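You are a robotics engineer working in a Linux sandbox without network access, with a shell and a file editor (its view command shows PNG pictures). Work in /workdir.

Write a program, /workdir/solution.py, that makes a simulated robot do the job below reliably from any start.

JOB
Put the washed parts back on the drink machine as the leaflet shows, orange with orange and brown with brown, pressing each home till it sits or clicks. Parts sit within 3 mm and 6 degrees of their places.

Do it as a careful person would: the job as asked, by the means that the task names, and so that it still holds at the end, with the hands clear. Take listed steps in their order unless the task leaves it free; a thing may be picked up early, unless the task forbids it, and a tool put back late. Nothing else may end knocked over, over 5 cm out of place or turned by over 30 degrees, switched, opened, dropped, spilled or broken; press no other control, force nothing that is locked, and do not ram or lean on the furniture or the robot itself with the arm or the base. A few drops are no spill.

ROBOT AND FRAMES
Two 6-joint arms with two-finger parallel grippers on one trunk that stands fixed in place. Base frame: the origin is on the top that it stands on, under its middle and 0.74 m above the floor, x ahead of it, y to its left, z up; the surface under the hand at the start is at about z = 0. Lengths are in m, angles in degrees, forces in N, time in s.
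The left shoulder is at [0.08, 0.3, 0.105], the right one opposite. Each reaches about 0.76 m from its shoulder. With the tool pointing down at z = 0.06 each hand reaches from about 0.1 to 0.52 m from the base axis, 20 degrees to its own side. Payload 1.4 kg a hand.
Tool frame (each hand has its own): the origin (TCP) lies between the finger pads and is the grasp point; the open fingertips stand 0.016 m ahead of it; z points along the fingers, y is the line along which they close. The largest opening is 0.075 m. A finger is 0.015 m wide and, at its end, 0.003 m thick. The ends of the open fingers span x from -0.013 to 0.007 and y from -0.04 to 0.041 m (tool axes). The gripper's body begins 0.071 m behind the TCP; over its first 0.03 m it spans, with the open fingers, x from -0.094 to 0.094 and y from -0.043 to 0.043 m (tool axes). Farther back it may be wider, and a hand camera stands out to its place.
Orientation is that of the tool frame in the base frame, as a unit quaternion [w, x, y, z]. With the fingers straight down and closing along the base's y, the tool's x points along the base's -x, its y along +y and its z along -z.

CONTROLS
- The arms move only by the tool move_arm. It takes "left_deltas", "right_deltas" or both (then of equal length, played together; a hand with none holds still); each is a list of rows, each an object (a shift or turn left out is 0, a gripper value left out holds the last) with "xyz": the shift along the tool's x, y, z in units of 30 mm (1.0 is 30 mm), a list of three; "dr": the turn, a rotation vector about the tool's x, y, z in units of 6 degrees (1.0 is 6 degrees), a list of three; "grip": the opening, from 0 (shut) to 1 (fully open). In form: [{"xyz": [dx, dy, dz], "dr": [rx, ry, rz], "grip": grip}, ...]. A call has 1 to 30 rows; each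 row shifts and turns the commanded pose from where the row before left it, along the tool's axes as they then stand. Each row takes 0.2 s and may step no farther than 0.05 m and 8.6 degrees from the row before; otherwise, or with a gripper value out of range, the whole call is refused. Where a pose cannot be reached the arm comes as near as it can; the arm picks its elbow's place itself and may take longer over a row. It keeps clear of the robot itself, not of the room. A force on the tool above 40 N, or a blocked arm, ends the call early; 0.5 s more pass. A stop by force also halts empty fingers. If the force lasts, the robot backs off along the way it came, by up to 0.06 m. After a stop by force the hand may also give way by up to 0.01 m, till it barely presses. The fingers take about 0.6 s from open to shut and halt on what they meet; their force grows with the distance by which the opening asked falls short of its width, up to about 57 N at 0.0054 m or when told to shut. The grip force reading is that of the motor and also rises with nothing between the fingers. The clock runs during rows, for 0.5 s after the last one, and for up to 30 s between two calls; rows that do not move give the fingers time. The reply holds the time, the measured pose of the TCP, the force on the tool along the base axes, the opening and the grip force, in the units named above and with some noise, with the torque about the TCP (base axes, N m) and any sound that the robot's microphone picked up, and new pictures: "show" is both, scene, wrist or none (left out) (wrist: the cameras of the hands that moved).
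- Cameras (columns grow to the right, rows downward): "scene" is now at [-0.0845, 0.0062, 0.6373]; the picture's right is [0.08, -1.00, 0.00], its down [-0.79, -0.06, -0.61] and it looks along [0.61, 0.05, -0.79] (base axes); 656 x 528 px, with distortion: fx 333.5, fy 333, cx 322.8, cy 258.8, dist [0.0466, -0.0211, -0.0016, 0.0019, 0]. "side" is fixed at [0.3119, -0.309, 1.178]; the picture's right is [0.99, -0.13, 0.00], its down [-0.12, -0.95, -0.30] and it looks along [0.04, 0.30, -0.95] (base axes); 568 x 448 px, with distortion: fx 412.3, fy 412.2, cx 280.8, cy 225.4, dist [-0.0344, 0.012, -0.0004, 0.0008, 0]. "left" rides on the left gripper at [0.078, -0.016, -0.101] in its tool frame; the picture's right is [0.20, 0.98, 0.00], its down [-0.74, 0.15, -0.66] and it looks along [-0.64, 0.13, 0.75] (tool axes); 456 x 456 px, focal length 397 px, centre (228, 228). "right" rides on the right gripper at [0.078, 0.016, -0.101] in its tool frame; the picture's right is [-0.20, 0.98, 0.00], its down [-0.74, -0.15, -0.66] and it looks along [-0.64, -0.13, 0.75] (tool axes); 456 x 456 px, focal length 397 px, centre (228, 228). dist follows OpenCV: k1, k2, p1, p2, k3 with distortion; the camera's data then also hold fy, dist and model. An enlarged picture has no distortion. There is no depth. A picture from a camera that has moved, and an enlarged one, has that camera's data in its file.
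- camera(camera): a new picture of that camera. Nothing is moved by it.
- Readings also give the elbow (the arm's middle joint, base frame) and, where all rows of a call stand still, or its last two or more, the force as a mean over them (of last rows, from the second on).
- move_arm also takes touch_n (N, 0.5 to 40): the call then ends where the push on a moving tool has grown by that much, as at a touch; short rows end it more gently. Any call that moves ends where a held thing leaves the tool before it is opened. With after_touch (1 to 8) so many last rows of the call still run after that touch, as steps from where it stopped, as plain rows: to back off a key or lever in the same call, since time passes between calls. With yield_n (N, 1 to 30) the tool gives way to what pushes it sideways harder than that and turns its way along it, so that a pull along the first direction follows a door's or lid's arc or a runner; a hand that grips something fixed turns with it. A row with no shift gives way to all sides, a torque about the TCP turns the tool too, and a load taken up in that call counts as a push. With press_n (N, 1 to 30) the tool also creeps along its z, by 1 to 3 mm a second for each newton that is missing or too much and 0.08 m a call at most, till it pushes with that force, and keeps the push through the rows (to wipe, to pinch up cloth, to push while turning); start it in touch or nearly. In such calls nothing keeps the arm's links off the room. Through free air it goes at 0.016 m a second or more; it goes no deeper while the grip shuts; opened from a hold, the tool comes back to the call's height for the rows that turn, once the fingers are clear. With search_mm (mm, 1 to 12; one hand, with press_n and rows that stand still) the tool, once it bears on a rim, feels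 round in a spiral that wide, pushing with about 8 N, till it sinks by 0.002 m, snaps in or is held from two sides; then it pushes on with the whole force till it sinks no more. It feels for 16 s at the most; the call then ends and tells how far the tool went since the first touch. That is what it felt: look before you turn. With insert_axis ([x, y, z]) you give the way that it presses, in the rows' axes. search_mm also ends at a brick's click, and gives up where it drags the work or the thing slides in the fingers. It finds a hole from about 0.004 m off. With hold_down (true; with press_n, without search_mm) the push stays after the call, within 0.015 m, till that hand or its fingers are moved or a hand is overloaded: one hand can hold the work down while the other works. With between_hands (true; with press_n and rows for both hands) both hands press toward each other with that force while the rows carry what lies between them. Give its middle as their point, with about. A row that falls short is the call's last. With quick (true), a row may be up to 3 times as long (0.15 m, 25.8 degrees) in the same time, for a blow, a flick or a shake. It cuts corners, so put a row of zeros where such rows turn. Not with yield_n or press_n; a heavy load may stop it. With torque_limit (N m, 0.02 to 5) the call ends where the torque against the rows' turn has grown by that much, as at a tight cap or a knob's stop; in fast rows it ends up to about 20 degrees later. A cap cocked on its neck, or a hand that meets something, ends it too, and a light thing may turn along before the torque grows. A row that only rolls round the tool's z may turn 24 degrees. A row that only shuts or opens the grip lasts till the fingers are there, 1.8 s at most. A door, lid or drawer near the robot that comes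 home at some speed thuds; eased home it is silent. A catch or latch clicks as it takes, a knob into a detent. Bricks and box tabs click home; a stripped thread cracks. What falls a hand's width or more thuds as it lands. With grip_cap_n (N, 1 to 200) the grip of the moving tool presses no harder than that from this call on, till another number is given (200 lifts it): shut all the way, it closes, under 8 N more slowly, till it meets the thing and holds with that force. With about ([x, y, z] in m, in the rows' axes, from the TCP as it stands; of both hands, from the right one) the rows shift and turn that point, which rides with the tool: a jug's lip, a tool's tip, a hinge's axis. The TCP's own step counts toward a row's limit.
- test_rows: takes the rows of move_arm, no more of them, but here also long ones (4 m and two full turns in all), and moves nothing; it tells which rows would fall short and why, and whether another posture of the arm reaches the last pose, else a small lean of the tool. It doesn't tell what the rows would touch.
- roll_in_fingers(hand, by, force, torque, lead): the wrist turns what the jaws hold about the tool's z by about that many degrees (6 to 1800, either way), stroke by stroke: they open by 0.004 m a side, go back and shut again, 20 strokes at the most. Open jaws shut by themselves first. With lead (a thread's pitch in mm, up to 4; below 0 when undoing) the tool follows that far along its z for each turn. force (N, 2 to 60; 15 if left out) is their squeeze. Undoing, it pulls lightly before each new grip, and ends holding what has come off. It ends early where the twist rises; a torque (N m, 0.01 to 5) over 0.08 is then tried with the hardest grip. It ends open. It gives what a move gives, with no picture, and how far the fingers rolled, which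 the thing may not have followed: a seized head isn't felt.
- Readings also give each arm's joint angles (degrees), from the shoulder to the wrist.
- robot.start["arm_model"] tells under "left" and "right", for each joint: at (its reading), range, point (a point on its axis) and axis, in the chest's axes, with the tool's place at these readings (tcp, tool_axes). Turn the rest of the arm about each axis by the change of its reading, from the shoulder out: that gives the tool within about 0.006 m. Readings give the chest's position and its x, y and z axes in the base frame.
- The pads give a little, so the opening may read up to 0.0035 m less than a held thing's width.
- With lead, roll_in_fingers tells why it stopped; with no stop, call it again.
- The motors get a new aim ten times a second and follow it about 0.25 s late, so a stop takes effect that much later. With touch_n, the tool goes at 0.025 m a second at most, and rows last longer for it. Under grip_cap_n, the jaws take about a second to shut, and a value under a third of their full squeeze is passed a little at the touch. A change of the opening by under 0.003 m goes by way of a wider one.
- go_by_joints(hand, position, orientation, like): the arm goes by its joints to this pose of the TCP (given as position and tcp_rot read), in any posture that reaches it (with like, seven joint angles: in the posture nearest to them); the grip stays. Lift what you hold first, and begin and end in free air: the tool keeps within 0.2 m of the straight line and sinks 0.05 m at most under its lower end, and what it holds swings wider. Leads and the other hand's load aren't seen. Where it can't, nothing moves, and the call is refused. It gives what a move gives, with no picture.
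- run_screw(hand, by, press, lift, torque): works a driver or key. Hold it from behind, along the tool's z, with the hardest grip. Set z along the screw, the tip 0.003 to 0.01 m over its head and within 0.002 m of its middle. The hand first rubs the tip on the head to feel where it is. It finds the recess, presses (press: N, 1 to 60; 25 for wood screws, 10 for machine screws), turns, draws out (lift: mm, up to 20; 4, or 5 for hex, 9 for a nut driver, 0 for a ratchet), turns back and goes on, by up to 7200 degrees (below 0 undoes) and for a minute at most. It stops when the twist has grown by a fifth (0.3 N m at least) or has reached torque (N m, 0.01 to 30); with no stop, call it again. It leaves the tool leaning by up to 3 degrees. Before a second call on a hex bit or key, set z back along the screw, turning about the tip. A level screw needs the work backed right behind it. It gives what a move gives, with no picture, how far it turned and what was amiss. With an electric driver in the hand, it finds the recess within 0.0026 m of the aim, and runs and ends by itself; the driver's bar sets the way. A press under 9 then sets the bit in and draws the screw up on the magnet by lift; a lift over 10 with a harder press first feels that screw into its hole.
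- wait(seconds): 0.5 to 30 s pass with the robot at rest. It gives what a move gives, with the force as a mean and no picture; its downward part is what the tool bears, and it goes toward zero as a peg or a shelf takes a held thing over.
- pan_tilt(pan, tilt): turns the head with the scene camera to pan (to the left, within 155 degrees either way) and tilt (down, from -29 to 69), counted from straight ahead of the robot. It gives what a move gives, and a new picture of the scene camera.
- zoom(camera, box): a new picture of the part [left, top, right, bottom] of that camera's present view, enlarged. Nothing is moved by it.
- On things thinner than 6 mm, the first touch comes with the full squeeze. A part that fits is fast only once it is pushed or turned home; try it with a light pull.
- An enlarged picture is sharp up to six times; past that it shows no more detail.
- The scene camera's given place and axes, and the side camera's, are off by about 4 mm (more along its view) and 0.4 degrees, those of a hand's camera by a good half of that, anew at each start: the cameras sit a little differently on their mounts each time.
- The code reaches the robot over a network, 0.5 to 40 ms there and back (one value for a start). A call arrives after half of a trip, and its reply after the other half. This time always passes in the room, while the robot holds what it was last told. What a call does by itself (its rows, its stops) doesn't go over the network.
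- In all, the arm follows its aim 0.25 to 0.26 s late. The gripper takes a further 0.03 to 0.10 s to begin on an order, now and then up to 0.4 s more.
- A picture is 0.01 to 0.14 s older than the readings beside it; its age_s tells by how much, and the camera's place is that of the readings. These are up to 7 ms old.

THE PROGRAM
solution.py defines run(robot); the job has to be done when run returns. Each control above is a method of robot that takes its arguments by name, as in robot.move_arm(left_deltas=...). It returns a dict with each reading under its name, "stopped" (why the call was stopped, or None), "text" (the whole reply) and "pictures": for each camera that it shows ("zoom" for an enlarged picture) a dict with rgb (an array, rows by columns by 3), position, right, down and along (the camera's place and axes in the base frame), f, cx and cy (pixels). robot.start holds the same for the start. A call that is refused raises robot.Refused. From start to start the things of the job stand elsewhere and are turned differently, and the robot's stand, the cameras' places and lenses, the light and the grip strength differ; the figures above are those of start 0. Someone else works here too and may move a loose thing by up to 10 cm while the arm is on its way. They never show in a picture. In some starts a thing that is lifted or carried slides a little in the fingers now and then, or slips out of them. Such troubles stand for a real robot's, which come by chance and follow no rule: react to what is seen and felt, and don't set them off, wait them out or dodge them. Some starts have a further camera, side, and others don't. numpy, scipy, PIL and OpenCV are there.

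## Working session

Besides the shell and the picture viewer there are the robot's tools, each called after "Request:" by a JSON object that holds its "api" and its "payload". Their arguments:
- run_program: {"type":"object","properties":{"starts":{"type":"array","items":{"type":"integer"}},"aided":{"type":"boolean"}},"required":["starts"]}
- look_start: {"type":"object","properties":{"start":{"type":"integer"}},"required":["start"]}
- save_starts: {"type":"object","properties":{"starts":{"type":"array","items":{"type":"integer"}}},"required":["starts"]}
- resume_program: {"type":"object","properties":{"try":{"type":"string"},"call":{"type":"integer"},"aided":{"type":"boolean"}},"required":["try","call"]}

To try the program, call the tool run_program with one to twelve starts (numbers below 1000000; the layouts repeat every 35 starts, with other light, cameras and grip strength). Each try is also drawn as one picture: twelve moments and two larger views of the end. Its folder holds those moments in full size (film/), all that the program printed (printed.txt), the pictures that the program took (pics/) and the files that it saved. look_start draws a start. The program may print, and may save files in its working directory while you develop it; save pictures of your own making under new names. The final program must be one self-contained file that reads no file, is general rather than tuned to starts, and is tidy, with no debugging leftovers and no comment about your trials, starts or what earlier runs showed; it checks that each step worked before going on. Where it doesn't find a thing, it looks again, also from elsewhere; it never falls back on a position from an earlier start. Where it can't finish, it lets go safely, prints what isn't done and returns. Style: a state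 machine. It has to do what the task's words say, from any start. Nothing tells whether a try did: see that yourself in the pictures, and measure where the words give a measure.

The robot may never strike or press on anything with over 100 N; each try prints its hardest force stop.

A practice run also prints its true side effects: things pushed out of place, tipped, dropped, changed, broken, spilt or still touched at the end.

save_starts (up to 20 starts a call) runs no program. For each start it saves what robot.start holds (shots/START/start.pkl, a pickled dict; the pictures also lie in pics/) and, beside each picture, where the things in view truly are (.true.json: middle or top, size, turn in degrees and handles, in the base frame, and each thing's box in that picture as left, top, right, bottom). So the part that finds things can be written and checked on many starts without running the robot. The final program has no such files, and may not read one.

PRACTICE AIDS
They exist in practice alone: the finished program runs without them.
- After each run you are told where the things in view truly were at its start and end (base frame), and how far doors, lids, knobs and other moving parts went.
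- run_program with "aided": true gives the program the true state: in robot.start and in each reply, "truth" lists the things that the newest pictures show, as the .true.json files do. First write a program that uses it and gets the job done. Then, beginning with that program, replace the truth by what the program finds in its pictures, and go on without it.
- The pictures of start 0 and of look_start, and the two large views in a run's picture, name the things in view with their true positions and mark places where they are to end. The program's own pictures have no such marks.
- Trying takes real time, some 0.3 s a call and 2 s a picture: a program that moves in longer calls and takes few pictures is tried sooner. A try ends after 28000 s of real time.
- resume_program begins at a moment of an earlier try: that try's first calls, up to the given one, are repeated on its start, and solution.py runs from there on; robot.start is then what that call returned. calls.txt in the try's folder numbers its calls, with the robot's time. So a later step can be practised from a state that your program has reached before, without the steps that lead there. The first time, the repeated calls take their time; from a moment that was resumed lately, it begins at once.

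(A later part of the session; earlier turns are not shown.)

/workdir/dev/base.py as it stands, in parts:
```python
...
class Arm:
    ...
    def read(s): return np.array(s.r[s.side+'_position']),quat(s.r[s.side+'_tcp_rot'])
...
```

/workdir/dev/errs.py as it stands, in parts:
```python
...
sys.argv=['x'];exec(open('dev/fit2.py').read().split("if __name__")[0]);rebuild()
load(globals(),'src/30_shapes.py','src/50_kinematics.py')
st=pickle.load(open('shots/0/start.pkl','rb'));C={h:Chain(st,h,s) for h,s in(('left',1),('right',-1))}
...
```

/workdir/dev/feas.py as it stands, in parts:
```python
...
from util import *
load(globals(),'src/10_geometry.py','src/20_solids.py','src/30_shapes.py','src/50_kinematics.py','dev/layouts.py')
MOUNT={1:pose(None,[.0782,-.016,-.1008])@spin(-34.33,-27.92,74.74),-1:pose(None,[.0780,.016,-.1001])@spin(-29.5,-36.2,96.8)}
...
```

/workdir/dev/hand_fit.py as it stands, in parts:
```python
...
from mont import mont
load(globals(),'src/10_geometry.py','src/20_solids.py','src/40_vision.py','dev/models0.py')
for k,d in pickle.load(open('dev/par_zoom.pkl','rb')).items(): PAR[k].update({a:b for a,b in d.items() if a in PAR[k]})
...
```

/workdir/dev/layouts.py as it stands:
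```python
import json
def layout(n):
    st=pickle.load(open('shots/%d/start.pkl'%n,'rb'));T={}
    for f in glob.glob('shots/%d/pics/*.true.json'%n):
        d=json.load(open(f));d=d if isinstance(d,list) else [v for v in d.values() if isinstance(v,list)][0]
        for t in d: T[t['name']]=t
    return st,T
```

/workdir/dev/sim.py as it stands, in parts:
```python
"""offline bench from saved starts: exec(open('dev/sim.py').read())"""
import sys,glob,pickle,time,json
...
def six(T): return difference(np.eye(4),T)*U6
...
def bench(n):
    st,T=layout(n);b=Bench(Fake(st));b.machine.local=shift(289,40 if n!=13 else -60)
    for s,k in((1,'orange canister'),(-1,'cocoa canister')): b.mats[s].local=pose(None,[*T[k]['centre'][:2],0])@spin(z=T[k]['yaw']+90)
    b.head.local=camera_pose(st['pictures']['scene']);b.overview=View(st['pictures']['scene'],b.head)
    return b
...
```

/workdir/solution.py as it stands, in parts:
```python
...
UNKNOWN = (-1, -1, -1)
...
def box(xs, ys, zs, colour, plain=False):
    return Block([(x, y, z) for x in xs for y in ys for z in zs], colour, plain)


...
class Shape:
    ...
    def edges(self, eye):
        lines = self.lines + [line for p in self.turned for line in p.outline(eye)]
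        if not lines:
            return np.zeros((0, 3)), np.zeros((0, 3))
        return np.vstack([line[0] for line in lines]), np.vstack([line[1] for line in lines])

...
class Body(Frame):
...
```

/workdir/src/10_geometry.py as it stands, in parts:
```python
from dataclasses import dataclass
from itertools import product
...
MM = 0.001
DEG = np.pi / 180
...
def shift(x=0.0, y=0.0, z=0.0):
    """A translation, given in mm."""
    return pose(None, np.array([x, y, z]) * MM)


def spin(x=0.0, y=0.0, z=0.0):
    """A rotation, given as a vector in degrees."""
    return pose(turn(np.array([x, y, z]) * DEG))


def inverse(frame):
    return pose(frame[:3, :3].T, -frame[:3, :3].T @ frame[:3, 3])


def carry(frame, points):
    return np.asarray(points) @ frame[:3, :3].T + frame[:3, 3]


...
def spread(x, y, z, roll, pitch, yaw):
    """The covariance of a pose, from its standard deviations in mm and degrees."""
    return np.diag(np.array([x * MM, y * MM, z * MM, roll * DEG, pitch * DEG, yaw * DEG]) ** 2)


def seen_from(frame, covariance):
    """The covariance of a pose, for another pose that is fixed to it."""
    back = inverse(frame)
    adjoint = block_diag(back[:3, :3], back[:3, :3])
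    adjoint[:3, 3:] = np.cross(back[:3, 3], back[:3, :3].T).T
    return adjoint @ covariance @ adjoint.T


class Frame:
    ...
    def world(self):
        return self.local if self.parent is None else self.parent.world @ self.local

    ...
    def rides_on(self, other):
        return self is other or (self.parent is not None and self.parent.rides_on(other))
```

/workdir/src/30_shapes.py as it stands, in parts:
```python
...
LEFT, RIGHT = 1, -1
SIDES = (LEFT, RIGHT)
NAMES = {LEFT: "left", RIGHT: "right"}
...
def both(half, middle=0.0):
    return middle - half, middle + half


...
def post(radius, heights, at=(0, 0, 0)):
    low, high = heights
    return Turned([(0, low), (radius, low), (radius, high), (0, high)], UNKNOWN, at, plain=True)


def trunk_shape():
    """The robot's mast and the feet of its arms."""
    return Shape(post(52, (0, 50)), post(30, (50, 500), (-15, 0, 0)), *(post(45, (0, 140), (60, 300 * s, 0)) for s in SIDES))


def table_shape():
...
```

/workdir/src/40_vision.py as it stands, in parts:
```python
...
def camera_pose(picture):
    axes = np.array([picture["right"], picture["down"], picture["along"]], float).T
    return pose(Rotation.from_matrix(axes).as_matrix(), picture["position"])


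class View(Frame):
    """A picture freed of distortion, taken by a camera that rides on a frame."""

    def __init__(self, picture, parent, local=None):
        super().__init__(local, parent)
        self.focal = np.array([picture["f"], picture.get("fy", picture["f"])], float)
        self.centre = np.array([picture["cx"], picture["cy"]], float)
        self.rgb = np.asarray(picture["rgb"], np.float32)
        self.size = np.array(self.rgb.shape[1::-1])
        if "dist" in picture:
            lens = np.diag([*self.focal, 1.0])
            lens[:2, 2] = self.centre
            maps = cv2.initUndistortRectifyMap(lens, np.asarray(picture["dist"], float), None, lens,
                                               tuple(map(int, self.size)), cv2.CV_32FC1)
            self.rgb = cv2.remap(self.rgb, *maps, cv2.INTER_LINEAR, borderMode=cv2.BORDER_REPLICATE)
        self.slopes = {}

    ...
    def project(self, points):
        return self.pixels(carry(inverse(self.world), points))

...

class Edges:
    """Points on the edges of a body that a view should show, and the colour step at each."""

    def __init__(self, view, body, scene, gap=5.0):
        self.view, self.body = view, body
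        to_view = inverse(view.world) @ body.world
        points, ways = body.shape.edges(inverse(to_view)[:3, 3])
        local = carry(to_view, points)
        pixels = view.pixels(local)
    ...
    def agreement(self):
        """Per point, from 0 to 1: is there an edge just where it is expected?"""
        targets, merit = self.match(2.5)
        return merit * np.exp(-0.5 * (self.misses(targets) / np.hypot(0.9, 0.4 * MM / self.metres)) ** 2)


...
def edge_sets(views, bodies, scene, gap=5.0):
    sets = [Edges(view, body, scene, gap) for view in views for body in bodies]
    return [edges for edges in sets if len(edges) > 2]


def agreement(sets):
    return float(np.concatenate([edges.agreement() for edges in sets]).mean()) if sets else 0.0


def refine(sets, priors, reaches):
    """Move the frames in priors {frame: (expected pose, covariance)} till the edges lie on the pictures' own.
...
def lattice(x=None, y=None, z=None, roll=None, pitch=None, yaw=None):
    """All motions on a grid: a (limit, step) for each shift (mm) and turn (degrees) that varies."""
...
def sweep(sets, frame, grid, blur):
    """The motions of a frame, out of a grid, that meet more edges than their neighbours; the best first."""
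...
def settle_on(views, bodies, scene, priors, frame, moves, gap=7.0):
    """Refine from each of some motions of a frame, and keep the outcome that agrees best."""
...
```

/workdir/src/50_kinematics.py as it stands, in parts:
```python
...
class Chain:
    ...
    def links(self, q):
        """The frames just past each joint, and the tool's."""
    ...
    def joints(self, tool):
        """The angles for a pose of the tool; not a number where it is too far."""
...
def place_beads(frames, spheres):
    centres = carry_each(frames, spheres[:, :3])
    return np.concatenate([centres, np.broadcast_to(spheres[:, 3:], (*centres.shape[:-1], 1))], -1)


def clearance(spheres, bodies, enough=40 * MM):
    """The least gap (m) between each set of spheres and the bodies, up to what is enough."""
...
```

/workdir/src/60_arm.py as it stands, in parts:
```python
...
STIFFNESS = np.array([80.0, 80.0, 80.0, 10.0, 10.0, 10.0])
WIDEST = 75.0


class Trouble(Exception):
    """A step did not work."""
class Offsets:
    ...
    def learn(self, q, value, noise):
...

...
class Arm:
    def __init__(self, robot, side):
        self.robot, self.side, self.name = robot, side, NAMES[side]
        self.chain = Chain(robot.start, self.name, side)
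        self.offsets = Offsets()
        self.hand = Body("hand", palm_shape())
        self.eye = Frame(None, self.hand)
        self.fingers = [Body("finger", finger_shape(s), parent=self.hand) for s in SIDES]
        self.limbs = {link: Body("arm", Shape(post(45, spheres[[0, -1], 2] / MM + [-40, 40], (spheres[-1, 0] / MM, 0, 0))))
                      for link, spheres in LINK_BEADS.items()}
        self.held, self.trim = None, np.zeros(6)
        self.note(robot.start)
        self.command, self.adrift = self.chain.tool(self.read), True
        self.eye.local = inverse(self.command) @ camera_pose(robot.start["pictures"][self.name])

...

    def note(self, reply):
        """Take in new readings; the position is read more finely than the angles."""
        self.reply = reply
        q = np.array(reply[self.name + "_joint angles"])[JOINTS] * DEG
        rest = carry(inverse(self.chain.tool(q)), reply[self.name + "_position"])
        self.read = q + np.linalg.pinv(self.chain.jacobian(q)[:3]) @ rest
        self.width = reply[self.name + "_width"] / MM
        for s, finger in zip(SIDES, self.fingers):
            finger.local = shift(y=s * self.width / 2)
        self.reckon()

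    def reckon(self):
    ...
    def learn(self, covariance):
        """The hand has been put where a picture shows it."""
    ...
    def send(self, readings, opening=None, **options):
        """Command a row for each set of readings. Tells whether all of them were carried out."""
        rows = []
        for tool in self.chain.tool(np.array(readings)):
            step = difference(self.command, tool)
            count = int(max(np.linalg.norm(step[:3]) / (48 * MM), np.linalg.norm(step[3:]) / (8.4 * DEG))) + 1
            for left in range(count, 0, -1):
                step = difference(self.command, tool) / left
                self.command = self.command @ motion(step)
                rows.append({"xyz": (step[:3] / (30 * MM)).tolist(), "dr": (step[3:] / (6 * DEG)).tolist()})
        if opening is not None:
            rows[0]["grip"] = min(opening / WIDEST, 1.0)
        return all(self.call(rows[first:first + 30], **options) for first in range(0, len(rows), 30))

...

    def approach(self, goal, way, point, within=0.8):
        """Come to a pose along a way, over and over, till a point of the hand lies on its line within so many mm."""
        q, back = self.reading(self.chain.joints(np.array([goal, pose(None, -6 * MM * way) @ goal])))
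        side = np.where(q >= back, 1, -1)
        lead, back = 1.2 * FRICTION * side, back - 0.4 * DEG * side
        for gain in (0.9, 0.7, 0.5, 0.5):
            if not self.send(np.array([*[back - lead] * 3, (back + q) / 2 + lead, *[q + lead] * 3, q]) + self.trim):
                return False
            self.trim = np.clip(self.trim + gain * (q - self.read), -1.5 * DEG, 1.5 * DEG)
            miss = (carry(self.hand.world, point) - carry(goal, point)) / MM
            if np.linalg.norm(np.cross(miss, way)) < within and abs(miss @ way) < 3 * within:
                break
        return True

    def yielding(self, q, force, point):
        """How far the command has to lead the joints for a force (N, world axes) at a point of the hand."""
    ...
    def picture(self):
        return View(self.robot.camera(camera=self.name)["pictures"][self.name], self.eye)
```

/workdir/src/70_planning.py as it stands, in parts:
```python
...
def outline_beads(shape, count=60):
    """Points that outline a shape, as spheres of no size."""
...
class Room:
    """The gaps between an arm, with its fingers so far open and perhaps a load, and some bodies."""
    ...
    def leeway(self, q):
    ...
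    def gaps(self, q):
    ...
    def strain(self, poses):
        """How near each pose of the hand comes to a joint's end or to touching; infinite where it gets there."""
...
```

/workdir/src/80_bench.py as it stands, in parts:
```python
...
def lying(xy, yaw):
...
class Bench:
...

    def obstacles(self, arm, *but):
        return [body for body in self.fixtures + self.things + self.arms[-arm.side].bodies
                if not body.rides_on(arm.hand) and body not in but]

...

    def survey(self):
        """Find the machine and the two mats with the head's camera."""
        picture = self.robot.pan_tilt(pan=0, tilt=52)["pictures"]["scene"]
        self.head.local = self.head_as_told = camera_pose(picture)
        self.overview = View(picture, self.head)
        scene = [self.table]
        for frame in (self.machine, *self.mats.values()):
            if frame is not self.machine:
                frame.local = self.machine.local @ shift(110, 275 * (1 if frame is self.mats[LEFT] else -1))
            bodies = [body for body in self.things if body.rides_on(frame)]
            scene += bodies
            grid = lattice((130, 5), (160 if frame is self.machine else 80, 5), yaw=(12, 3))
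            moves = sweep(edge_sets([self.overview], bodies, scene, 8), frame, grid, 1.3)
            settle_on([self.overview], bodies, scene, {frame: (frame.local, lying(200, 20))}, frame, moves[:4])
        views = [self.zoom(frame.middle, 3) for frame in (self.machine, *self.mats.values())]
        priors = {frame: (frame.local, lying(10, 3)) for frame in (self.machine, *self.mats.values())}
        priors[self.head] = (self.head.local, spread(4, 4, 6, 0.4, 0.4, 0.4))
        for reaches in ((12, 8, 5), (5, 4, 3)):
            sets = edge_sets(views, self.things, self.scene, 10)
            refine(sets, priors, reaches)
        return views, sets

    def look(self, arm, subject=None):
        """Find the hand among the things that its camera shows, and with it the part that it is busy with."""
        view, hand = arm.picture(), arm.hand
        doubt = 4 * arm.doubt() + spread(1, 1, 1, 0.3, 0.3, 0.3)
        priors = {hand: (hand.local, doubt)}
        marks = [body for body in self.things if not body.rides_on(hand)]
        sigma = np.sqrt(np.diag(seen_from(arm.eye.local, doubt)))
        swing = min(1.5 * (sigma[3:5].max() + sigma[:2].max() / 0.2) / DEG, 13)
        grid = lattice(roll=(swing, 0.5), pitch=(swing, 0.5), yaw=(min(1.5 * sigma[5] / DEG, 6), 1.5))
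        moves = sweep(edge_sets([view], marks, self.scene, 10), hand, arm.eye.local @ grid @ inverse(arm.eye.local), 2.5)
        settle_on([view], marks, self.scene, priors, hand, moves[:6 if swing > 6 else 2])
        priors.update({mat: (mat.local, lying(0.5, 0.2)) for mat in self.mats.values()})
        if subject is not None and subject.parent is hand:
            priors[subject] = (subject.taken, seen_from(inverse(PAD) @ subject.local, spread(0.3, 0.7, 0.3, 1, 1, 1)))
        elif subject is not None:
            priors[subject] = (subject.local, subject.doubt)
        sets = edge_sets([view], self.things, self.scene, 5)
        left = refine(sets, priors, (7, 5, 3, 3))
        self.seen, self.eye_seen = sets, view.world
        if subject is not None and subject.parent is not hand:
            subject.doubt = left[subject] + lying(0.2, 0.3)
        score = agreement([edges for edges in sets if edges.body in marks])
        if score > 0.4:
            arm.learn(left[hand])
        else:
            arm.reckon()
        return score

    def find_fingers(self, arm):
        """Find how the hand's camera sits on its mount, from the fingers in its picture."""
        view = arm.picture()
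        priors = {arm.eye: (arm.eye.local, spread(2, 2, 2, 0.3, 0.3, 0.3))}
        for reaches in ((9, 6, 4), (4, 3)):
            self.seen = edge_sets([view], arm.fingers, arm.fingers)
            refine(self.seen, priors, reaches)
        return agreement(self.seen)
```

View /workdir/pics/a.png

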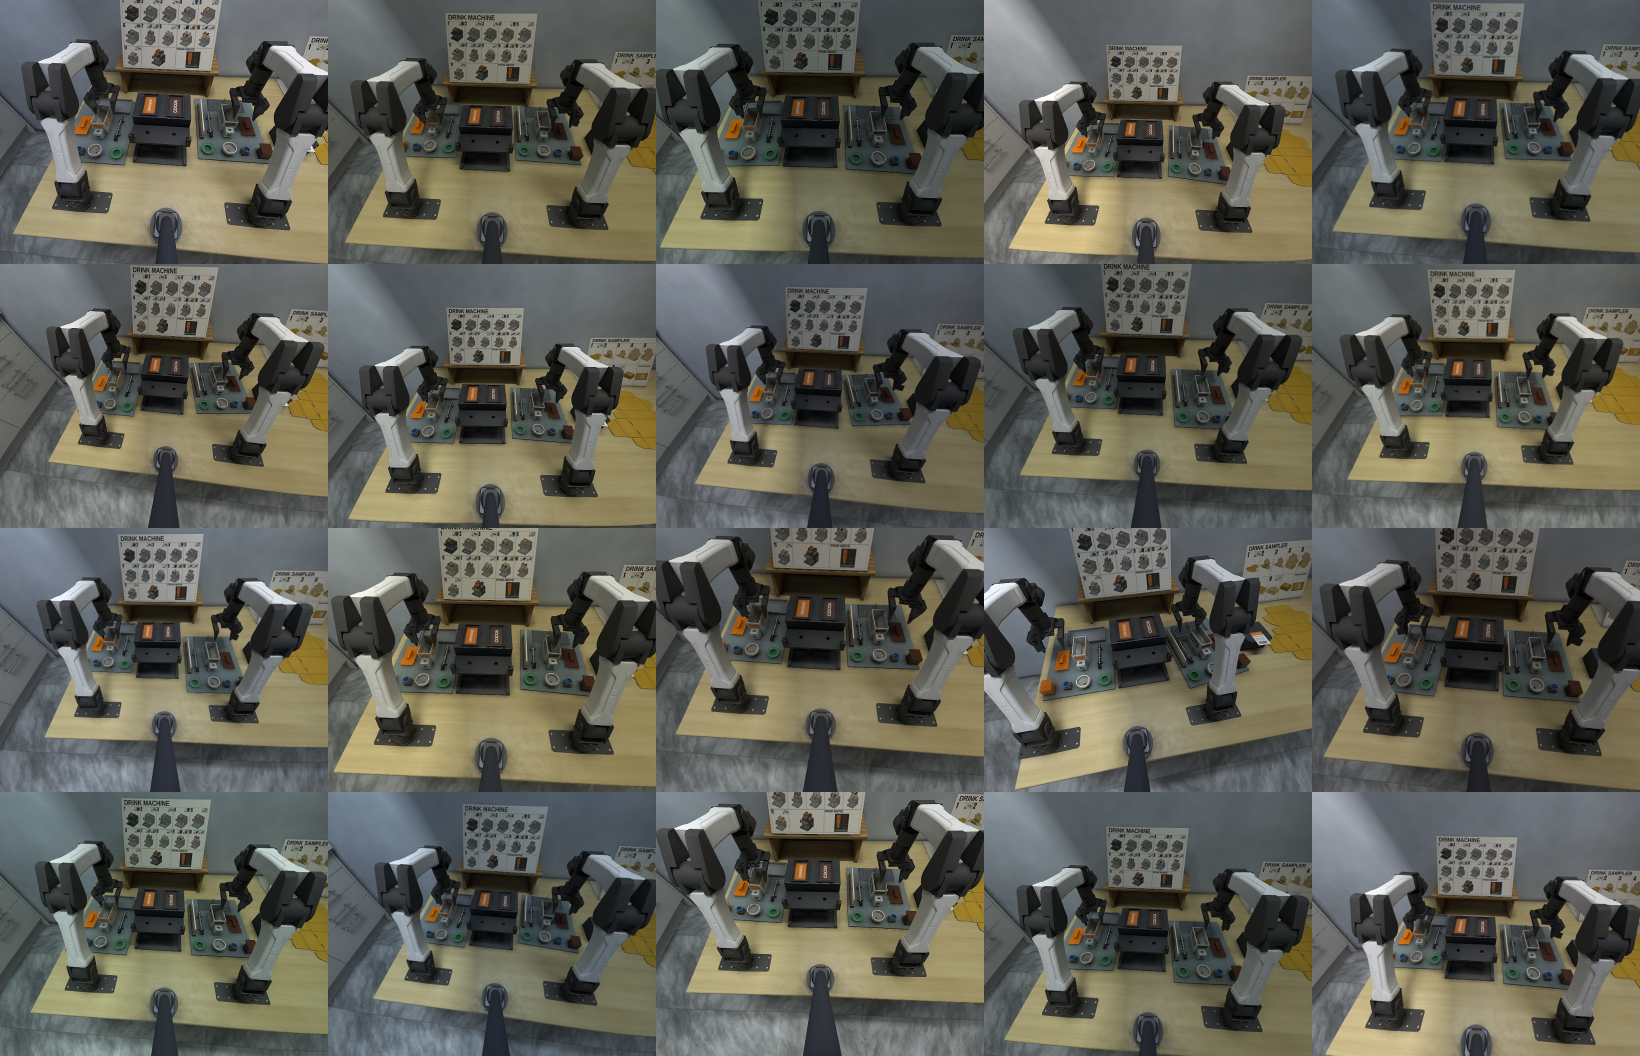

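```bash
cd /workdir && cp -r src old/src_ctx3 && python3 - <<'E'
import re
def sub(f,a,b):
    t=open(f).read();assert t.count(a)==1,(f,a,t.count(a));open(f,'w').write(t.replace(a,b))
sub('src/10_geometry.py','''def inverse(frame):''','''def tilt(point, x=0.0, y=0.0):
    """A rotation about a point, given in mm."""
    return shift(*point) @ spin(x, y) @ inverse(shift(*point))


def hand_at(x, y, z, yaw=0.0, pitch=0.0):
    """A pose of the hand, with the fingers pointing down and by the pitch forward."""
    return shift(x, y, z) @ spin(z=yaw) @ spin(y=180 - pitch)


def inverse(frame):''')
sub('src/30_shapes.py','''    return Shape(post(52, (0, 50)), post(30, (50, 500), (-15, 0, 0)), *(post(45, (0, 140), (60, 300 * s, 0)) for s in SIDES))''',
'''    return Shape(post(52, (0, 50)), post(30, (50, 500), (-15, 0, 0)),
                 *(post(45, (0, 140), (60, 300 * s, 0)) for s in SIDES),
                 *(box((22, 98), both(105, 300 * s), (0, 5), UNKNOWN, plain=True) for s in SIDES))''')
sub('src/40_vision.py','''class Edges:''','''def enlarged(robot, camera, whole, point, factor):
    """A sharper picture of the surroundings of a point, out of a camera's whole view."""
    half = whole.size / np.clip(factor, 1.01, 6) / 2
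    middle = np.clip(whole.project(point), half, whole.size - half)
    reply = robot.zoom(camera=camera, box=[float(v) for v in (*middle - half, *middle + half)])
    return View(reply["pictures"]["zoom"], whole.parent)


class Edges:''')
sub('src/40_vision.py','''    def __init__(self, picture, parent, local=None):
        super().__init__(local, parent)''','''    def __init__(self, picture, parent):
        super().__init__(None, parent)''')
E
cat > src/35_parts.py <<'E'


# --------------------------------------------------------------------------
# The parts: where each lies, where it belongs, and how it is held
# --------------------------------------------------------------------------

PAD = shift(-3, 0, 7)
TIPS = np.array([(6, 0, 16), (-8, 0, 16), (-31, 0, -13)]) * MM
WIDEST = 75.0
DOWN, AHEAD = np.array([0.0, 0.0, -1.0]), np.array([1.0, 0.0, 0.0])


def holds(xs, lows, pitches, ys=(0,), yaws=(0,), rolls=(0,)):
    """Poses of the hand on a part: the pads at x and y, the fingertips as low as given, the hand leaning."""
    result = []
    for x, y, low, yaw, pitch, roll in product(xs, ys, lows, yaws, pitches, rolls):
        hand = hand_at(0, 0, 0, yaw, pitch)
        hand[:3, 3] = np.array([x, y, low]) * MM - [*carry(hand, PAD[:3, 3])[:2], carry(hand, TIPS)[:, 2].min()]
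        result.append(spin(x=roll) @ hand)
    return np.array(result)


class Kind:
    """What is known of a sort of part (mm, degrees, N)."""

    def __init__(self, name, shape, sides, stand, home, width, grips, entry, leads, rest=shift(), way=DOWN,
                 turns=1, spare=16, weight=0.3, force=15, shoves=None, play=(0,), stands=True):
        self.name, self.shape = name, shape
        self.sides = sides              # the mats that have one
        self.stand = stand              # its usual place on the left mat; the right one is a mirror image
        self.home = home                # its place on the machine, likewise, and its turn there
        self.width = width              # between the fingers
        self.opening = min(width + spare, WIDEST)
        self.grips = grips              # poses of the hand that hold it
        self.entry = entry              # its pose, from its home, where it first meets the machine
        self.leads = np.array(leads) * MM   # the points of it that have to find the opening
        self.rest = rest                # its pose, from its home, where it is let go
        self.way = way                  # the direction in which it goes in
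        self.shoves = shoves            # poses of the shut hand that push it on from there
        self.alike = np.array([spin(z=360 * i / turns) for i in range(turns)])
        self.play = np.array([spin(x=angle) for angle in play])     # how it can lean where it stands
        self.weight, self.force = weight, force
        self.stands = stands            # whether it stands safely on the table by itself

    def before(self, distance):
        """Its pose so far before the entry."""
        return shift(*-distance * self.way) @ self.entry


ROUND = 24
NOSE_UP = tilt((-43.6, 0, 0), y=-10)
KINDS = [
    Kind("pan", pan_shape, (LEFT,), (140, -8, 8), (-11.2, 0, 8, 0), 2.4,
         holds([-46.3], [4.5], range(0, 41, 10), range(-60, 61, 20), (90, -90)),
         shift(-107, 0, 3), [(47.5, -95, 0), (47.5, 95, 0)], shift(-45), AHEAD, turns=2, spare=14, force=6,
         shoves=holds([-57], [3], (40, 45, 50), (-20, 0, 20), range(-45, 46, 15), (-15, 0, 15))),
    Kind("grille", grille_shape, (RIGHT,), (140, 22, 8), (-11.2, 0, 18.2, 0), 2.8,
         holds((-33, -20, 0, 20), [7], range(0, 51, 5)),
         shift(3, 0, 7.2) @ NOSE_UP, [(-43.6, -91, 0), (-43.6, 91, 0)], NOSE_UP, turns=2, spare=12, force=4),
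    Kind("nozzle", nozzle_shape, SIDES, (-140, 57, 9), (0, 50, 104.2, 0), 26.6,
         holds([0], [22.5], range(0, 46, 5)), shift(z=20.6), [(0, 0, 0)], turns=ROUND, force=20),
    Kind("funnel", funnel_shape, SIDES, (-140, -10, 9), (0, 50, 129, 0), 53.8,
         holds([0], [22], range(0, 46, 5)), shift(z=7), [(0, 0, 0)], turns=ROUND),
    Kind("trap", trap_shape, SIDES, (-135, -93, 8), (0, 50, 160.5, 0), 53.8,
         holds([0], [6], range(0, 46, 5)), shift(z=5), [(0, 0, 0)], turns=ROUND),
    Kind("canister", canister_shape, SIDES, (0, 0, 8), (87, 50, 172, 0), 56,
         holds([10], (45, 58), range(10, 61, 5)), shift(z=6.3), [(-40, 0, 0), (70, 0, 0)], spare=19, weight=2),
    Kind("auger", auger_shape, SIDES, (0, -73, 23), (78, 50, 195.3, 0), 14,
         holds((-20, -5, 10), [-5], range(10, 51, 10), rolls=(-15, 0, 15)),
         shift(-137), [(75, 0, 0)], shift(-70), AHEAD, spare=14, force=6,
         shoves=holds([-84], [-5], (50, 60, 70), yaws=(-30, -15, 0, 15, 30))),
    Kind("chute", chute_shape, SIDES, (-138, 130, 8), (21.5, 50, 178.4, 0), 40.8,
         holds((-15, -7), (10, 22), range(0, 61, 5)), shift(z=38.5), [(-25, 0, 0), (10, 0, 0)]),
    Kind("lid", lid_shape, SIDES, (5, 97, 8), (101.7, 50, 247, 0), 13.8,
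         holds((-14, 0), [10], range(10, 66, 5)), shift(z=5), [(-50, 0, 0), (50, 0, 0)], turns=2),
    Kind("panel", panel_shape, (RIGHT,), (25, -113, 8), (-38.2, 0, 124.6, -90), 5,
         holds((-85, -75, 30, 60, 85), [40], range(0, 61, 10)),
         shift(z=35.4), [(-100, 0, 0), (100, 0, 0)], spare=10, weight=0.6, force=6, play=(0, -6, 6), stands=False),
]


class Part(Body):
    def __init__(self, kind, side, mat):
        mirror = np.array([1, side, 1])
        super().__init__(kind.name, kind.shape(side), shift(*kind.stand * mirror), mat)
        self.kind, self.side = kind, side
        self.doubt, self.taken = spread(2, 2, 0.05, 0.02, 0.02, 3), None
        self.home = shift(*kind.home[:3] * mirror) @ spin(z=kind.home[3])
        self.title = f"{NAMES[side]} {kind.name}" if len(kind.sides) > 1 else kind.name
E
python3 - <<'E'
def sub(f,a,b):
    t=open(f).read();assert t.count(a)==1,(f,a,t.count(a));open(f,'w').write(t.replace(a,b))
f='src/60_arm.py'
sub(f,'WIDEST = 75.0\n','')
sub(f,'''        self.held, self.trim = None, np.zeros(6)
''','''        self.held, self.view, self.trim = None, None, np.zeros(6)
''')
sub(f,'''    def note(self, reply):''','''    def ghost(self, q):
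        """The arm's bodies as they would stand at other angles."""
        frames = self.chain.links(q)
        return [Body("hand", self.hand.shape, frames[-1]),
                *(Body("finger", finger.shape, frames[-1] @ finger.local) for finger in self.fingers),
                *(Body("arm", limb.shape, frames[link]) for link, limb in self.limbs.items())]

    def note(self, reply):''')
sub(f,'''        rows = []
        for tool in self.chain.tool(np.array(readings)):''','''        rows, readings = [], np.array(readings)
        if self.held is not None:
            weight, middle = -self.held.kind.weight * DOWN, carry(self.held.local, self.held.shape.middle)
            readings = readings + [self.yielding(q, weight, middle) for q in readings]
        for tool in self.chain.tool(readings):''')
sub(f,'''    def approach(self, goal, way, point, within=0.8):
        """Come to a pose along a way, over and over, till a point of the hand lies on its line within so many mm."""''',
'''    def approach(self, goal, way, points, within=0.8):
        """Come to a pose along a way, over and over, till points of the hand lie on their lines within so many mm."""''')
sub(f,'''            miss = (carry(self.hand.world, point) - carry(goal, point)) / MM
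            if np.linalg.norm(np.cross(miss, way)) < within and abs(miss @ way) < 3 * within:''','''            miss = (carry(self.hand.world, points) - carry(goal, points)) / MM
            if np.linalg.norm(np.cross(miss, way), axis=1).max() < within and abs(miss @ way).max() < 3 * within:''')
sub(f,'''        return View(self.robot.camera(camera=self.name)["pictures"][self.name], self.eye)''','''        self.view = View(self.robot.camera(camera=self.name)["pictures"][self.name], self.eye)
        return self.view''')
f='src/80_bench.py'
t=open(f).read()
a=t.index('    def obstacles');b=t.index('    def survey')
t=t[:a]+'''    def standing(self, *but):
        """All but the arms and what they hold."""
        return [body for body in self.fixtures + self.things
                if body not in but and not any(body.rides_on(arm.hand) for arm in self.arms.values())]

    def obstacles(self, arm, *but):
        return self.standing(*but) + self.arms[-arm.side].bodies

    def zoom(self, point, factor):
        return enlarged(self.robot, "scene", self.overview, point, factor)

'''+t[b:]
t=t.replace("self.head.local = self.head_as_told = camera_pose(picture)","self.head.local = camera_pose(picture)")
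a=t.index('    def look(');b=t.index('    def find_fingers')
t=t[:a]+'''    def onlookers(self, watcher, subject):
        """Enlarged pictures of a part from the head and from the other hand, and the doubt about their places."""
        span = np.linalg.norm(subject.shape.high - subject.shape.low) + 80 * MM
        views = [enlarged(self.robot, camera, whole, subject.middle,
                          np.linalg.norm(subject.middle - whole.world[:3, 3]) * whole.size[1] / whole.focal[1] / span)
                 for camera, whole in ((watcher.name, watcher.view), ("scene", self.overview))]
        priors = {watcher.hand: (watcher.hand.local, watcher.doubt() + spread(0.5, 0.5, 0.5, 0.1, 0.1, 0.1)),
                  self.head: (self.head.local, spread(0.5, 0.5, 0.5, 0.05, 0.05, 0.05))}
        marks = [body for body in self.standing(subject) if body.rides_on(self.machine)]
        sets = edge_sets(views, marks, self.scene, 8)
        refine(sets, priors, (9, 6, 4))
        return views, priors

    def look(self, arm, subject=None, watcher=None):
        """Find the hand among the things that its camera shows, and with it the part that it is busy with."""
        view, hand = arm.picture(), arm.hand
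        held = subject is not None and subject.parent is hand
        doubt = 4 * arm.doubt() + spread(1, 1, 1, 0.3, 0.3, 0.3)
        views, priors = [view], {hand: (hand.local, doubt)}
        marks = [body for body in self.things if not body.rides_on(hand)]
        sigma = np.sqrt(np.diag(seen_from(arm.eye.local, doubt)))
        swing = min(1.5 * (sigma[3:5].max() + sigma[:2].max() / 0.2) / DEG, 13)
        grid = lattice(roll=(swing, 0.5), pitch=(swing, 0.5), yaw=(min(1.5 * sigma[5] / DEG, 6), 1.5))
        moves = sweep(edge_sets([view], marks, self.scene, 10), hand, arm.eye.local @ grid @ inverse(arm.eye.local), 2.5)
        moves = list(moves[:6 if swing > 6 else 2])
        if held:
            slack = spread(2, 0.7, 2, 1, 2, 1) if watcher else spread(0.3, 0.7, 0.3, 1, 1, 1)
            priors[subject] = (subject.taken, seen_from(inverse(PAD) @ subject.local, slack))
        if watcher:
            others, cameras = self.onlookers(watcher, subject)
            views += others
            if held:
                grid = lattice((10, 1), (10, 1), (10, 1))
                moves += list(sweep(edge_sets(others, [subject], self.scene, 10), hand, grid, 2)[:2])
        settle_on(views, self.things if watcher else marks, self.scene, priors, hand, moves, 10 if watcher else 7)
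        if watcher:
            priors.update(cameras)
        priors.update({mat: (mat.local, lying(0.5, 0.2)) for mat in self.mats.values()})
        if subject is not None and not held:
            priors[subject] = (subject.local, subject.doubt)
        self.seen = edge_sets(views, self.things, self.scene, 6 if watcher else 5)
        left = refine(self.seen, priors, (7, 5, 3, 3))
        self.eye_seen = [view.world for view in views]
        if held and watcher:
            subject.taken = subject.local
        elif subject is not None and not held:
            subject.doubt = left[subject] + lying(0.2, 0.3)
        score = agreement([edges for edges in self.seen if edges.body in marks])
        if score > 0.4:
            arm.learn(left[hand])
        else:
            arm.reckon()
        return score

    def sight(self, part):
        """How well the last look agreed with where a part is thought to be."""
        return agreement([edges for edges in self.seen if edges.body is part])

'''+t[b:]
open(f,'w').write(t)
E
cat > src/85_grasps.py <<'E'


# --------------------------------------------------------------------------
# Choosing a hand and a grip for a part, and a spot where it can change grips
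# --------------------------------------------------------------------------

@dataclass
class Grasp:
    strain: float
    arm: Arm
    grip: np.ndarray            # the hand's pose in the part's frame
    lean: np.ndarray            # how the part leans once it is gripped
    spot: np.ndarray = None     # where it is set down first, if it cannot go straight home


class Planner:
    def __init__(self, bench, part):
        self.bench, self.part, self.kind = bench, part, part.kind
        self.rooms = {side: Room(arm, bench.standing(part), part.kind.opening) for side, arm in bench.arms.items()}
        self.grips = part.kind.alike[:, None] @ part.kind.grips
        pads = (part.kind.grips @ PAD)[:, :2, 3]
        self.lever = np.linalg.norm(pads - part.shape.middle[:2], axis=1) * part.kind.weight * 15

    def lifting(self, side, places, grips):
        """The strain of gripping the part at places and lifting it."""
        hands = places @ grips
        return self.rooms[side].strain(hands) + self.rooms[side].strain(shift(z=15) @ hands)

    def placing(self, side, grips):
        """The strain of putting the part in."""
        home = self.bench.machine.world @ self.part.home
        return sum(self.rooms[side].strain(home @ station @ grips) for station in (self.kind.before(10), self.kind.rest))

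    def grasp(self):
        """The easiest way to take the part home, straight if that is possible."""
        picks, puts, straight = [], [], []
        for side, arm in self.bench.arms.items():
            leans = self.part.world @ self.kind.play[:, None, None]
            pick = self.lifting(side, leans, self.grips) + (np.arange(len(leans)) > 0)[:, None, None] + self.lever
            put = self.placing(side, self.grips).min(0) + (side != self.part.side)
            for i in range(len(put)):
                lean, alike = np.unravel_index(pick[..., i].argmin(), pick.shape[:2])
                picks.append(Grasp(pick[lean, alike, i], arm, self.grips[alike, i], self.kind.play[lean]))
                puts.append(Grasp(put[i] + self.lever[i], arm, self.kind.grips[i], np.eye(4)))
                straight.append(replace(picks[-1], strain=picks[-1].strain + put[i]))
        best = easiest(straight, 1)
        if not best or best[0].strain > 8:
            best = easiest(best + self.by_way_of_table(easiest(picks, 8), easiest(puts, 4)), 1)
        if not best:
            raise Trouble("no grip reaches it")
        return best[0]

    def spots(self):
        """Free places on the table before the machine and the mats."""
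        foot = -self.part.shape.low[2] / MM
        places = np.array([shift(x, y, foot) @ spin(z=yaw)
                           for x, y, yaw in product(range(40, 241, 20), range(-360, 361, 30), range(-180, 180, 15))])
        beside = [body for body in self.bench.standing(self.part) if body is not self.bench.table]
        return places[clearance(place_beads(places, outline_beads(self.part.shape, 24)), beside) > 12 * MM]

    def by_way_of_table(self, picks, puts):
        """Grasps that bring the part to a spot from which one of the other grips takes it home."""
        if not picks or not puts:
            return []
        spots, found = self.spots(), []
        leeways = [np.array([self.rooms[g.arm.side].leeway(g.arm.chain.joints(spots @ g.grip)) for g in grasps])
                   for grasps in (picks, puts)]
        spots = spots[np.argsort(-np.minimum(leeways[0].max(0), leeways[1].max(0)))[:200]]
        first, second = (np.array([g.strain + self.lifting(g.arm.side, spots, g.grip) for g in grasps])
                         for grasps in (picks, puts))
        total = first[:, None] + second + 3
        for i, j, k in zip(*np.unravel_index(np.argsort(total.ravel())[:200], total.shape)):
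            if self.kind.stands or self.apart(picks[i], puts[j], spots[k]):
                return [replace(picks[i], strain=total[i, j, k], spot=spots[k])]
        return found

    def apart(self, giver, taker, spot):
        """Whether two hands can hold the part at the same time."""
        ghost = giver.arm.ghost(giver.arm.chain.joints(spot @ giver.grip))
        hands = np.array([spot @ taker.grip, shift(z=35) @ spot @ taker.grip])
        return giver.arm is not taker.arm and (
            Room(taker.arm, ghost, self.kind.opening).gaps(taker.arm.chain.joints(hands)) > 15 * MM).all()


def easiest(grasps, count):
    return sorted((grasp for grasp in grasps if np.isfinite(grasp.strain)), key=lambda grasp: grasp.strain)[:count]
E
sed -i 's/from dataclasses import dataclass/from dataclasses import dataclass, replace/' src/10_geometry.py
cat > dev/plans.py <<'E'
exec(open('dev/sim.py').read())
for n in map(int,sys.argv[1:]):
    b=bench(n);out=[]
    for p in b.parts:
        t=time.time()
        try:
            g=Planner(b,p).grasp();s='%s:%s%.1f'%(p.name[:3],g.arm.name[0],g.strain)
            if g.spot is not None:
                p.put(g.spot);g2=Planner(b,p).grasp();s+='@%s>%s%.1f%s'%(six(g.spot)[[0,1,5]].round().astype(int),g2.arm.name[0],g2.strain,'' if g2.spot is None else '!!')
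        except Trouble as e: s=p.name+':FAIL'
        out.append(s+(' (%.0fs)'%(time.time()-t) if time.time()-t>3 else ''));p.parent=b.machine;p.local=p.home
    print(n,*out,flush=True)
E
time python3 dev/plans.py 3 13 14 1 10
```

```text
3 pan:l3.4 gri:r9.0@[100 120 105]>r3.7 noz:l4.3 noz:r4.5 fun:l1.9 fun:r1.9 tra:l2.7 tra:r2.6 can:l1.6 can:r2.0 aug:l2.8 aug:r2.7 chu:l2.8 chu:r6.9@[120  90 120]>r2.1 lid:l3.0 lid:r5.6 pan:l4.3
13 pan:l3.4 gri:r8.9@[100 120 105]>r3.6 noz:l4.5 noz:r4.5 fun:l1.9 fun:r2.0 tra:l2.5 tra:r3.0 can:l1.7 can:r1.9 aug:l2.7 aug:r2.9 chu:l7.0@[ 100  -90 -120]>l2.1 chu:r2.0 lid:FAIL lid:r2.7 pan:r9.8@[120  30 -30]>l3.8
14 pan:l3.3 gri:r9.0@[100 120 105]>r3.7 noz:l4.5 noz:r4.5 fun:l2.1 fun:r1.9 tra:l2.9 tra:r2.7 can:l1.8 can:r2.0 aug:l3.0 aug:r2.8 chu:l2.6 chu:r7.1@[120  90 120]>r2.1 (3s) lid:l3.1 lid:r5.7 pan:l6.3
1 pan:l4.9 gri:r9.6@[100 120 105]>r3.7 noz:l4.3 noz:r4.3 fun:l1.8 fun:r1.8 tra:l2.5 tra:r2.6 can:l1.5 can:r1.8 aug:l2.6 aug:r2.6 chu:l2.5 chu:r4.3 lid:l2.8 lid:r5.2 pan:l5.1
10 pan:l3.8 gri:r8.9@[100 120 105]>r3.7 noz:l4.2 noz:r5.0 fun:l1.8 fun:r2.2 tra:l2.6 tra:r2.8 can:l1.5 can:r2.4 aug:l2.7 aug:r3.0 chu:l2.5 chute:FAIL lid:l2.9 lid:r7.0 pan:l4.3
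real	0m41.679s
user	1m12.923s
sys	0m0.197s
```

```bash
cd /workdir && cat > dev/plan1.py <<'E'
exec(open('dev/sim.py').read())
n,title=int(sys.argv[1]),sys.argv[2]
b=bench(n)
for p in b.parts:
    if p.title==title: break
    p.parent=b.machine;p.local=p.home
P=Planner(b,p);print(six(p.world))
for s,a in b.arms.items():
    r=P.rooms[s];home=b.machine.world@p.home
    for nm,T in(('pick',p.world),('up',shift(z=15)@p.world),('hover',home@p.kind.before(10)),('rest',home@p.kind.rest)):
        q=a.chain.joints(T@P.grips[0]);l=r.leeway(q);g=np.full(len(l),-99.);g[l>-20]=r.gaps(q[l>-20])/MM
        print(s,nm,' '.join('%d/%d'%(x,y) for x,y in zip(l,g)))
E
python3 dev/plan1.py 13 "left lid"; python3 dev/plan1.py 10 "right chute";python3 dev/plan1.py 3 "right lid"
```

```text
[405. 295.   8.   0.   0.   0.]
1 pick 40/10 46/9 41/9 35/10 30/10 24/10 19/10 14/3 8/-9 3/-10 -1/-14 -6/-19 39/9 45/9 44/10 39/10 33/9 27/10 22/10 16/3 11/-9 6/-10 1/-14 -3/-19
1 up 37/24 43/25 43/25 38/24 32/25 27/24 21/25 16/18 11/5 5/-7 0/-10 -4/-12 36/25 42/25 47/24 41/25 35/24 30/25 24/25 19/18 13/5 8/-7 3/-10 -1/-12
1 hover -90/-99 -90/-99 -90/-99 -90/-99 -90/-99 -90/-99 -90/-99 -2/20 11/20 20/19 25/20 21/19 -90/-99 -90/-99 -90/-99 -90/-99 -90/-99 -90/-99 -90/-99 -12/19 11/19 21/20 26/19 22/18
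1 rest -90/-99 -90/-99 -90/-99 -90/-99 -90/-99 -90/-99 -10/7 7/7 16/7 25/7 25/7 21/7 -90/-99 -90/-99 -90/-99 -90/-99 -90/-99 -90/-99 -90/-99 6/7 17/7 26/7 26/7 22/7
-1 pick -90/-99 -90/-99 -90/-99 -90/-99 -90/-99 -90/-99 -90/-99 -90/-99 -90/-99 -90/-99 -90/-99 -90/-99 -90/-99 -90/-99 -90/-99 -90/-99 -90/-99 -90/-99 -90/-99 -90/-99 -90/-99 -90/-99 -90/-99 -90/-99
-1 up -90/-99 -90/-99 -90/-99 -90/-99 -90/-99 -90/-99 -90/-99 -90/-99 -90/-99 -90/-99 -90/-99 -90/-99 -90/-99 -90/-99 -90/-99 -90/-99 -90/-99 -90/-99 -90/-99 -90/-99 -90/-99 -90/-99 -90/-99 -90/-99
-1 hover -90/-99 -90/-99 -90/-99 -90/-99 -90/-99 -90/-99 -11/19 5/20 15/20 23/20 26/19 22/20 -90/-99 -90/-99 -90/-99 -90/-99 -90/-99 -90/-99 -90/-99 5/19 15/20 25/20 27/20 23/17
-1 rest -90/-99 -90/-99 -90/-99 -90/-99 -90/-99 -90/-99 2/7 11/7 19/7 28/7 26/7 22/7 -90/-99 -90/-99 -90/-99 -90/-99 -90/-99 -90/-99 0/7 11/7 20/7 29/7 27/7 23/7
[ 193. -371.    8.    0.    0.    0.]
1 pick -90/-99 -90/-99 -90/-99 -90/-99 -90/-99 -90/-99 -90/-99 -90/-99 -90/-99 -90/-99 -90/-99 -90/-99 -90/-99 -90/-99 -90/-99 -90/-99 -90/-99 -90/-99 -90/-99 -90/-99 -90/-99 -90/-99 -90/-99 -90/-99 -90/-99 -90/-99 -90/-99 -90/-99 -90/-99 -90/-99 -90/-99 -90/-99 -90/-99 -90/-99 -90/-99 -90/-99 -90/-99 -90/-99 -90/-99 -90/-99 -90/-99 -90/-99 -90/-99 -90/-99 -90/-99 -90/-99 -90/-99 -90/-99 -90/-99 -90/-99 -90/-99 -90/-99
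1 up -90/-99 -90/-99 -90/-99 -90/-99 -90/-99 -90/-99 -90/-99 -90/-99 -90/-99 -90/-99 -90/-99 -90/-99 -90/-99 -90/-99 -90/-99 -90/-99 -90/-99 -90/-99 -90/-99 -90/-99 -90/-99 -90/-99 -90/-99 -90/-99 -90/-99 -90/-99 -90/-99 -90/-99 -90/-99 -90/-99 -90/-99 -90/-99 -90/-99 -90/-99 -90/-99 -90/-99 -90/-99 -90/-99 -90/-99 -90/-99 -90/-99 -90/-99 -90/-99 -90/-99 -90/-99 -90/-99 -90/-99 -90/-99 -90/-99 -90/-99 -90/-99 -90/-99
1 hover -90/-99 -90/-99 -90/-99 -90/-99 -90/-99 -15/19 -7/19 -1/19 3/19 8/19 14/19 19/19 17/19 -90/-99 -90/-99 -90/-99 -90/-99 -90/-99 -90/-99 -14/26 -6/27 0/27 5/27 10/27 16/27 17/27 -90/-99 -90/-99 -90/-99 -90/-99 -90/-99 -17/17 -8/18 -1/19 4/19 9/19 15/19 20/19 18/19 -90/-99 -90/-99 -90/-99 -90/-99 -90/-99 -90/-99 -15/19 -6/19 0/19 6/19 11/19 17/19 18/19
1 rest -90/-99 -20/-99 -12/2 -6/5 -1/8 3/10 8/10 12/10 17/10 21/10 26/10 22/10 17/10 -90/-99 -90/-99 -19/4 -11/8 -5/10 0/10 4/10 9/10 13/10 18/10 23/10 22/10 17/10 -90/-99 -90/-99 -14/1 -7/1 -1/4 3/9 8/10 13/10 17/10 22/10 27/10 23/10 18/10 -90/-99 -90/-99 -24/-99 -12/5 -5/8 0/10 4/10 9/10 14/10 19/10 24/10 23/10 18/10
-1 pick 18/-10 16/-13 13/-15 11/-17 9/-17 7/-15 5/-11 3/-6 1/-5 0/-5 0/-6 -1/-5 -2/-12 21/-6 18/-9 16/-12 14/-14 11/-15 9/-15 7/-14 6/-11 4/-6 2/-5 1/-8 0/-8 0/-8 20/-7 17/-11 14/-15 12/-18 9/-19 7/-18 5/-14 3/-9 1/-8 0/-7 -1/-7 -2/-7 -3/-12 22/-3 19/-8 17/-11 14/-15 12/-17 10/-18 8/-17 5/-14 4/-9 2/-7 0/-7 0/-7 -1/-7
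-1 up 21/-5 19/-8 17/-11 14/-13 12/-14 10/-15 8/-14 6/-12 5/-7 3/-5 2/-8 1/-9 0/-9 23/-2 21/-4 19/-7 17/-10 15/-11 13/-13 11/-14 9/-14 7/-12 6/-8 5/-6 4/-9 2/-10 22/-3 20/-7 17/-10 15/-14 13/-16 10/-18 8/-18 6/-15 4/-10 3/-7 1/-7 0/-7 0/-7 24/0 22/-2 20/-6 18/-9 15/-12 13/-15 11/-17 9/-18 7/-16 5/-11 4/-7 3/-7 2/-7
-1 hover -90/-99 -90/-99 -90/-99 -90/-99 -17/19 -9/19 -4/19 1/19 6/19 11/19 16/19 21/19 18/19 -90/-99 -90/-99 -90/-99 -90/-99 -90/-99 -15/25 -8/26 -2/27 2/27 7/27 13/27 18/27 18/27 -90/-99 -90/-99 -90/-99 -90/-99 -18/16 -10/17 -3/18 1/19 6/19 12/19 17/19 23/19 19/19 -90/-99 -90/-99 -90/-99 -90/-99 -90/-99 -17/18 -8/19 -2/19 3/19 8/19 14/19 20/19 19/19
-1 rest -21/-99 -14/1 -8/2 -3/5 1/8 5/10 10/10 14/10 18/10 23/10 28/10 23/10 18/10 -90/-99 -20/-99 -13/4 -7/8 -2/10 2/10 7/10 11/10 16/10 20/10 25/10 23/10 18/10 -24/-99 -15/1 -9/1 -3/1 1/4 5/9 10/10 15/10 19/10 24/10 29/10 24/10 19/10 -90/-99 -23/-99 -14/2 -8/5 -2/8 2/10 7/10 12/10 16/10 21/10 26/10 24/10 19/10
[ 392.83 -348.99    8.      0.      0.     -6.  ]
1 pick -90/-99 -90/-99 -90/-99 -90/-99 -90/-99 -90/-99 -90/-99 -90/-99 -90/-99 -90/-99 -90/-99 -90/-99 -90/-99 -90/-99 -90/-99 -90/-99 -90/-99 -90/-99 -90/-99 -90/-99 -90/-99 -90/-99 -90/-99 -90/-99
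1 up -90/-99 -90/-99 -90/-99 -90/-99 -90/-99 -90/-99 -90/-99 -90/-99 -90/-99 -90/-99 -90/-99 -90/-99 -90/-99 -90/-99 -90/-99 -90/-99 -90/-99 -90/-99 -90/-99 -90/-99 -90/-99 -90/-99 -90/-99 -90/-99
1 hover -90/-99 -90/-99 -90/-99 -90/-99 -90/-99 -90/-99 -90/-99 -2/20 11/19 21/19 25/20 21/20 -90/-99 -90/-99 -90/-99 -90/-99 -90/-99 -90/-99 -90/-99 -11/19 11/20 21/19 26/20 22/18
1 rest -90/-99 -90/-99 -90/-99 -90/-99 -90/-99 -90/-99 -9/7 7/7 16/7 25/7 25/7 21/7 -90/-99 -90/-99 -90/-99 -90/-99 -90/-99 -90/-99 -90/-99 6/7 17/7 26/7 26/7 22/7
-1 pick 40/10 44/10 39/10 34/9 28/9 23/10 17/9 12/2 7/-9 2/-9 -2/-15 -7/-20 40/10 46/10 42/9 37/10 31/10 26/9 20/10 15/2 9/-9 4/-9 0/-15 -5/-20
-1 up 37/24 43/25 41/25 36/24 30/24 25/24 20/25 14/17 9/4 4/-7 0/-9 -5/-13 36/25 43/25 45/24 39/25 33/24 28/24 22/25 17/17 12/4 6/-7 1/-9 -3/-13
-1 hover -90/-99 -90/-99 -90/-99 -90/-99 -90/-99 -90/-99 -11/20 5/19 15/19 24/19 26/19 22/20 -90/-99 -90/-99 -90/-99 -90/-99 -90/-99 -90/-99 -90/-99 5/20 15/20 25/19 27/20 23/17
-1 rest -90/-99 -90/-99 -90/-99 -90/-99 -90/-99 -90/-99 2/7 11/7 19/7 28/7 26/7 22/7 -90/-99 -90/-99 -90/-99 -90/-99 -90/-99 -90/-99 0/7 11/7 20/7 29/7 27/7 23/7
```

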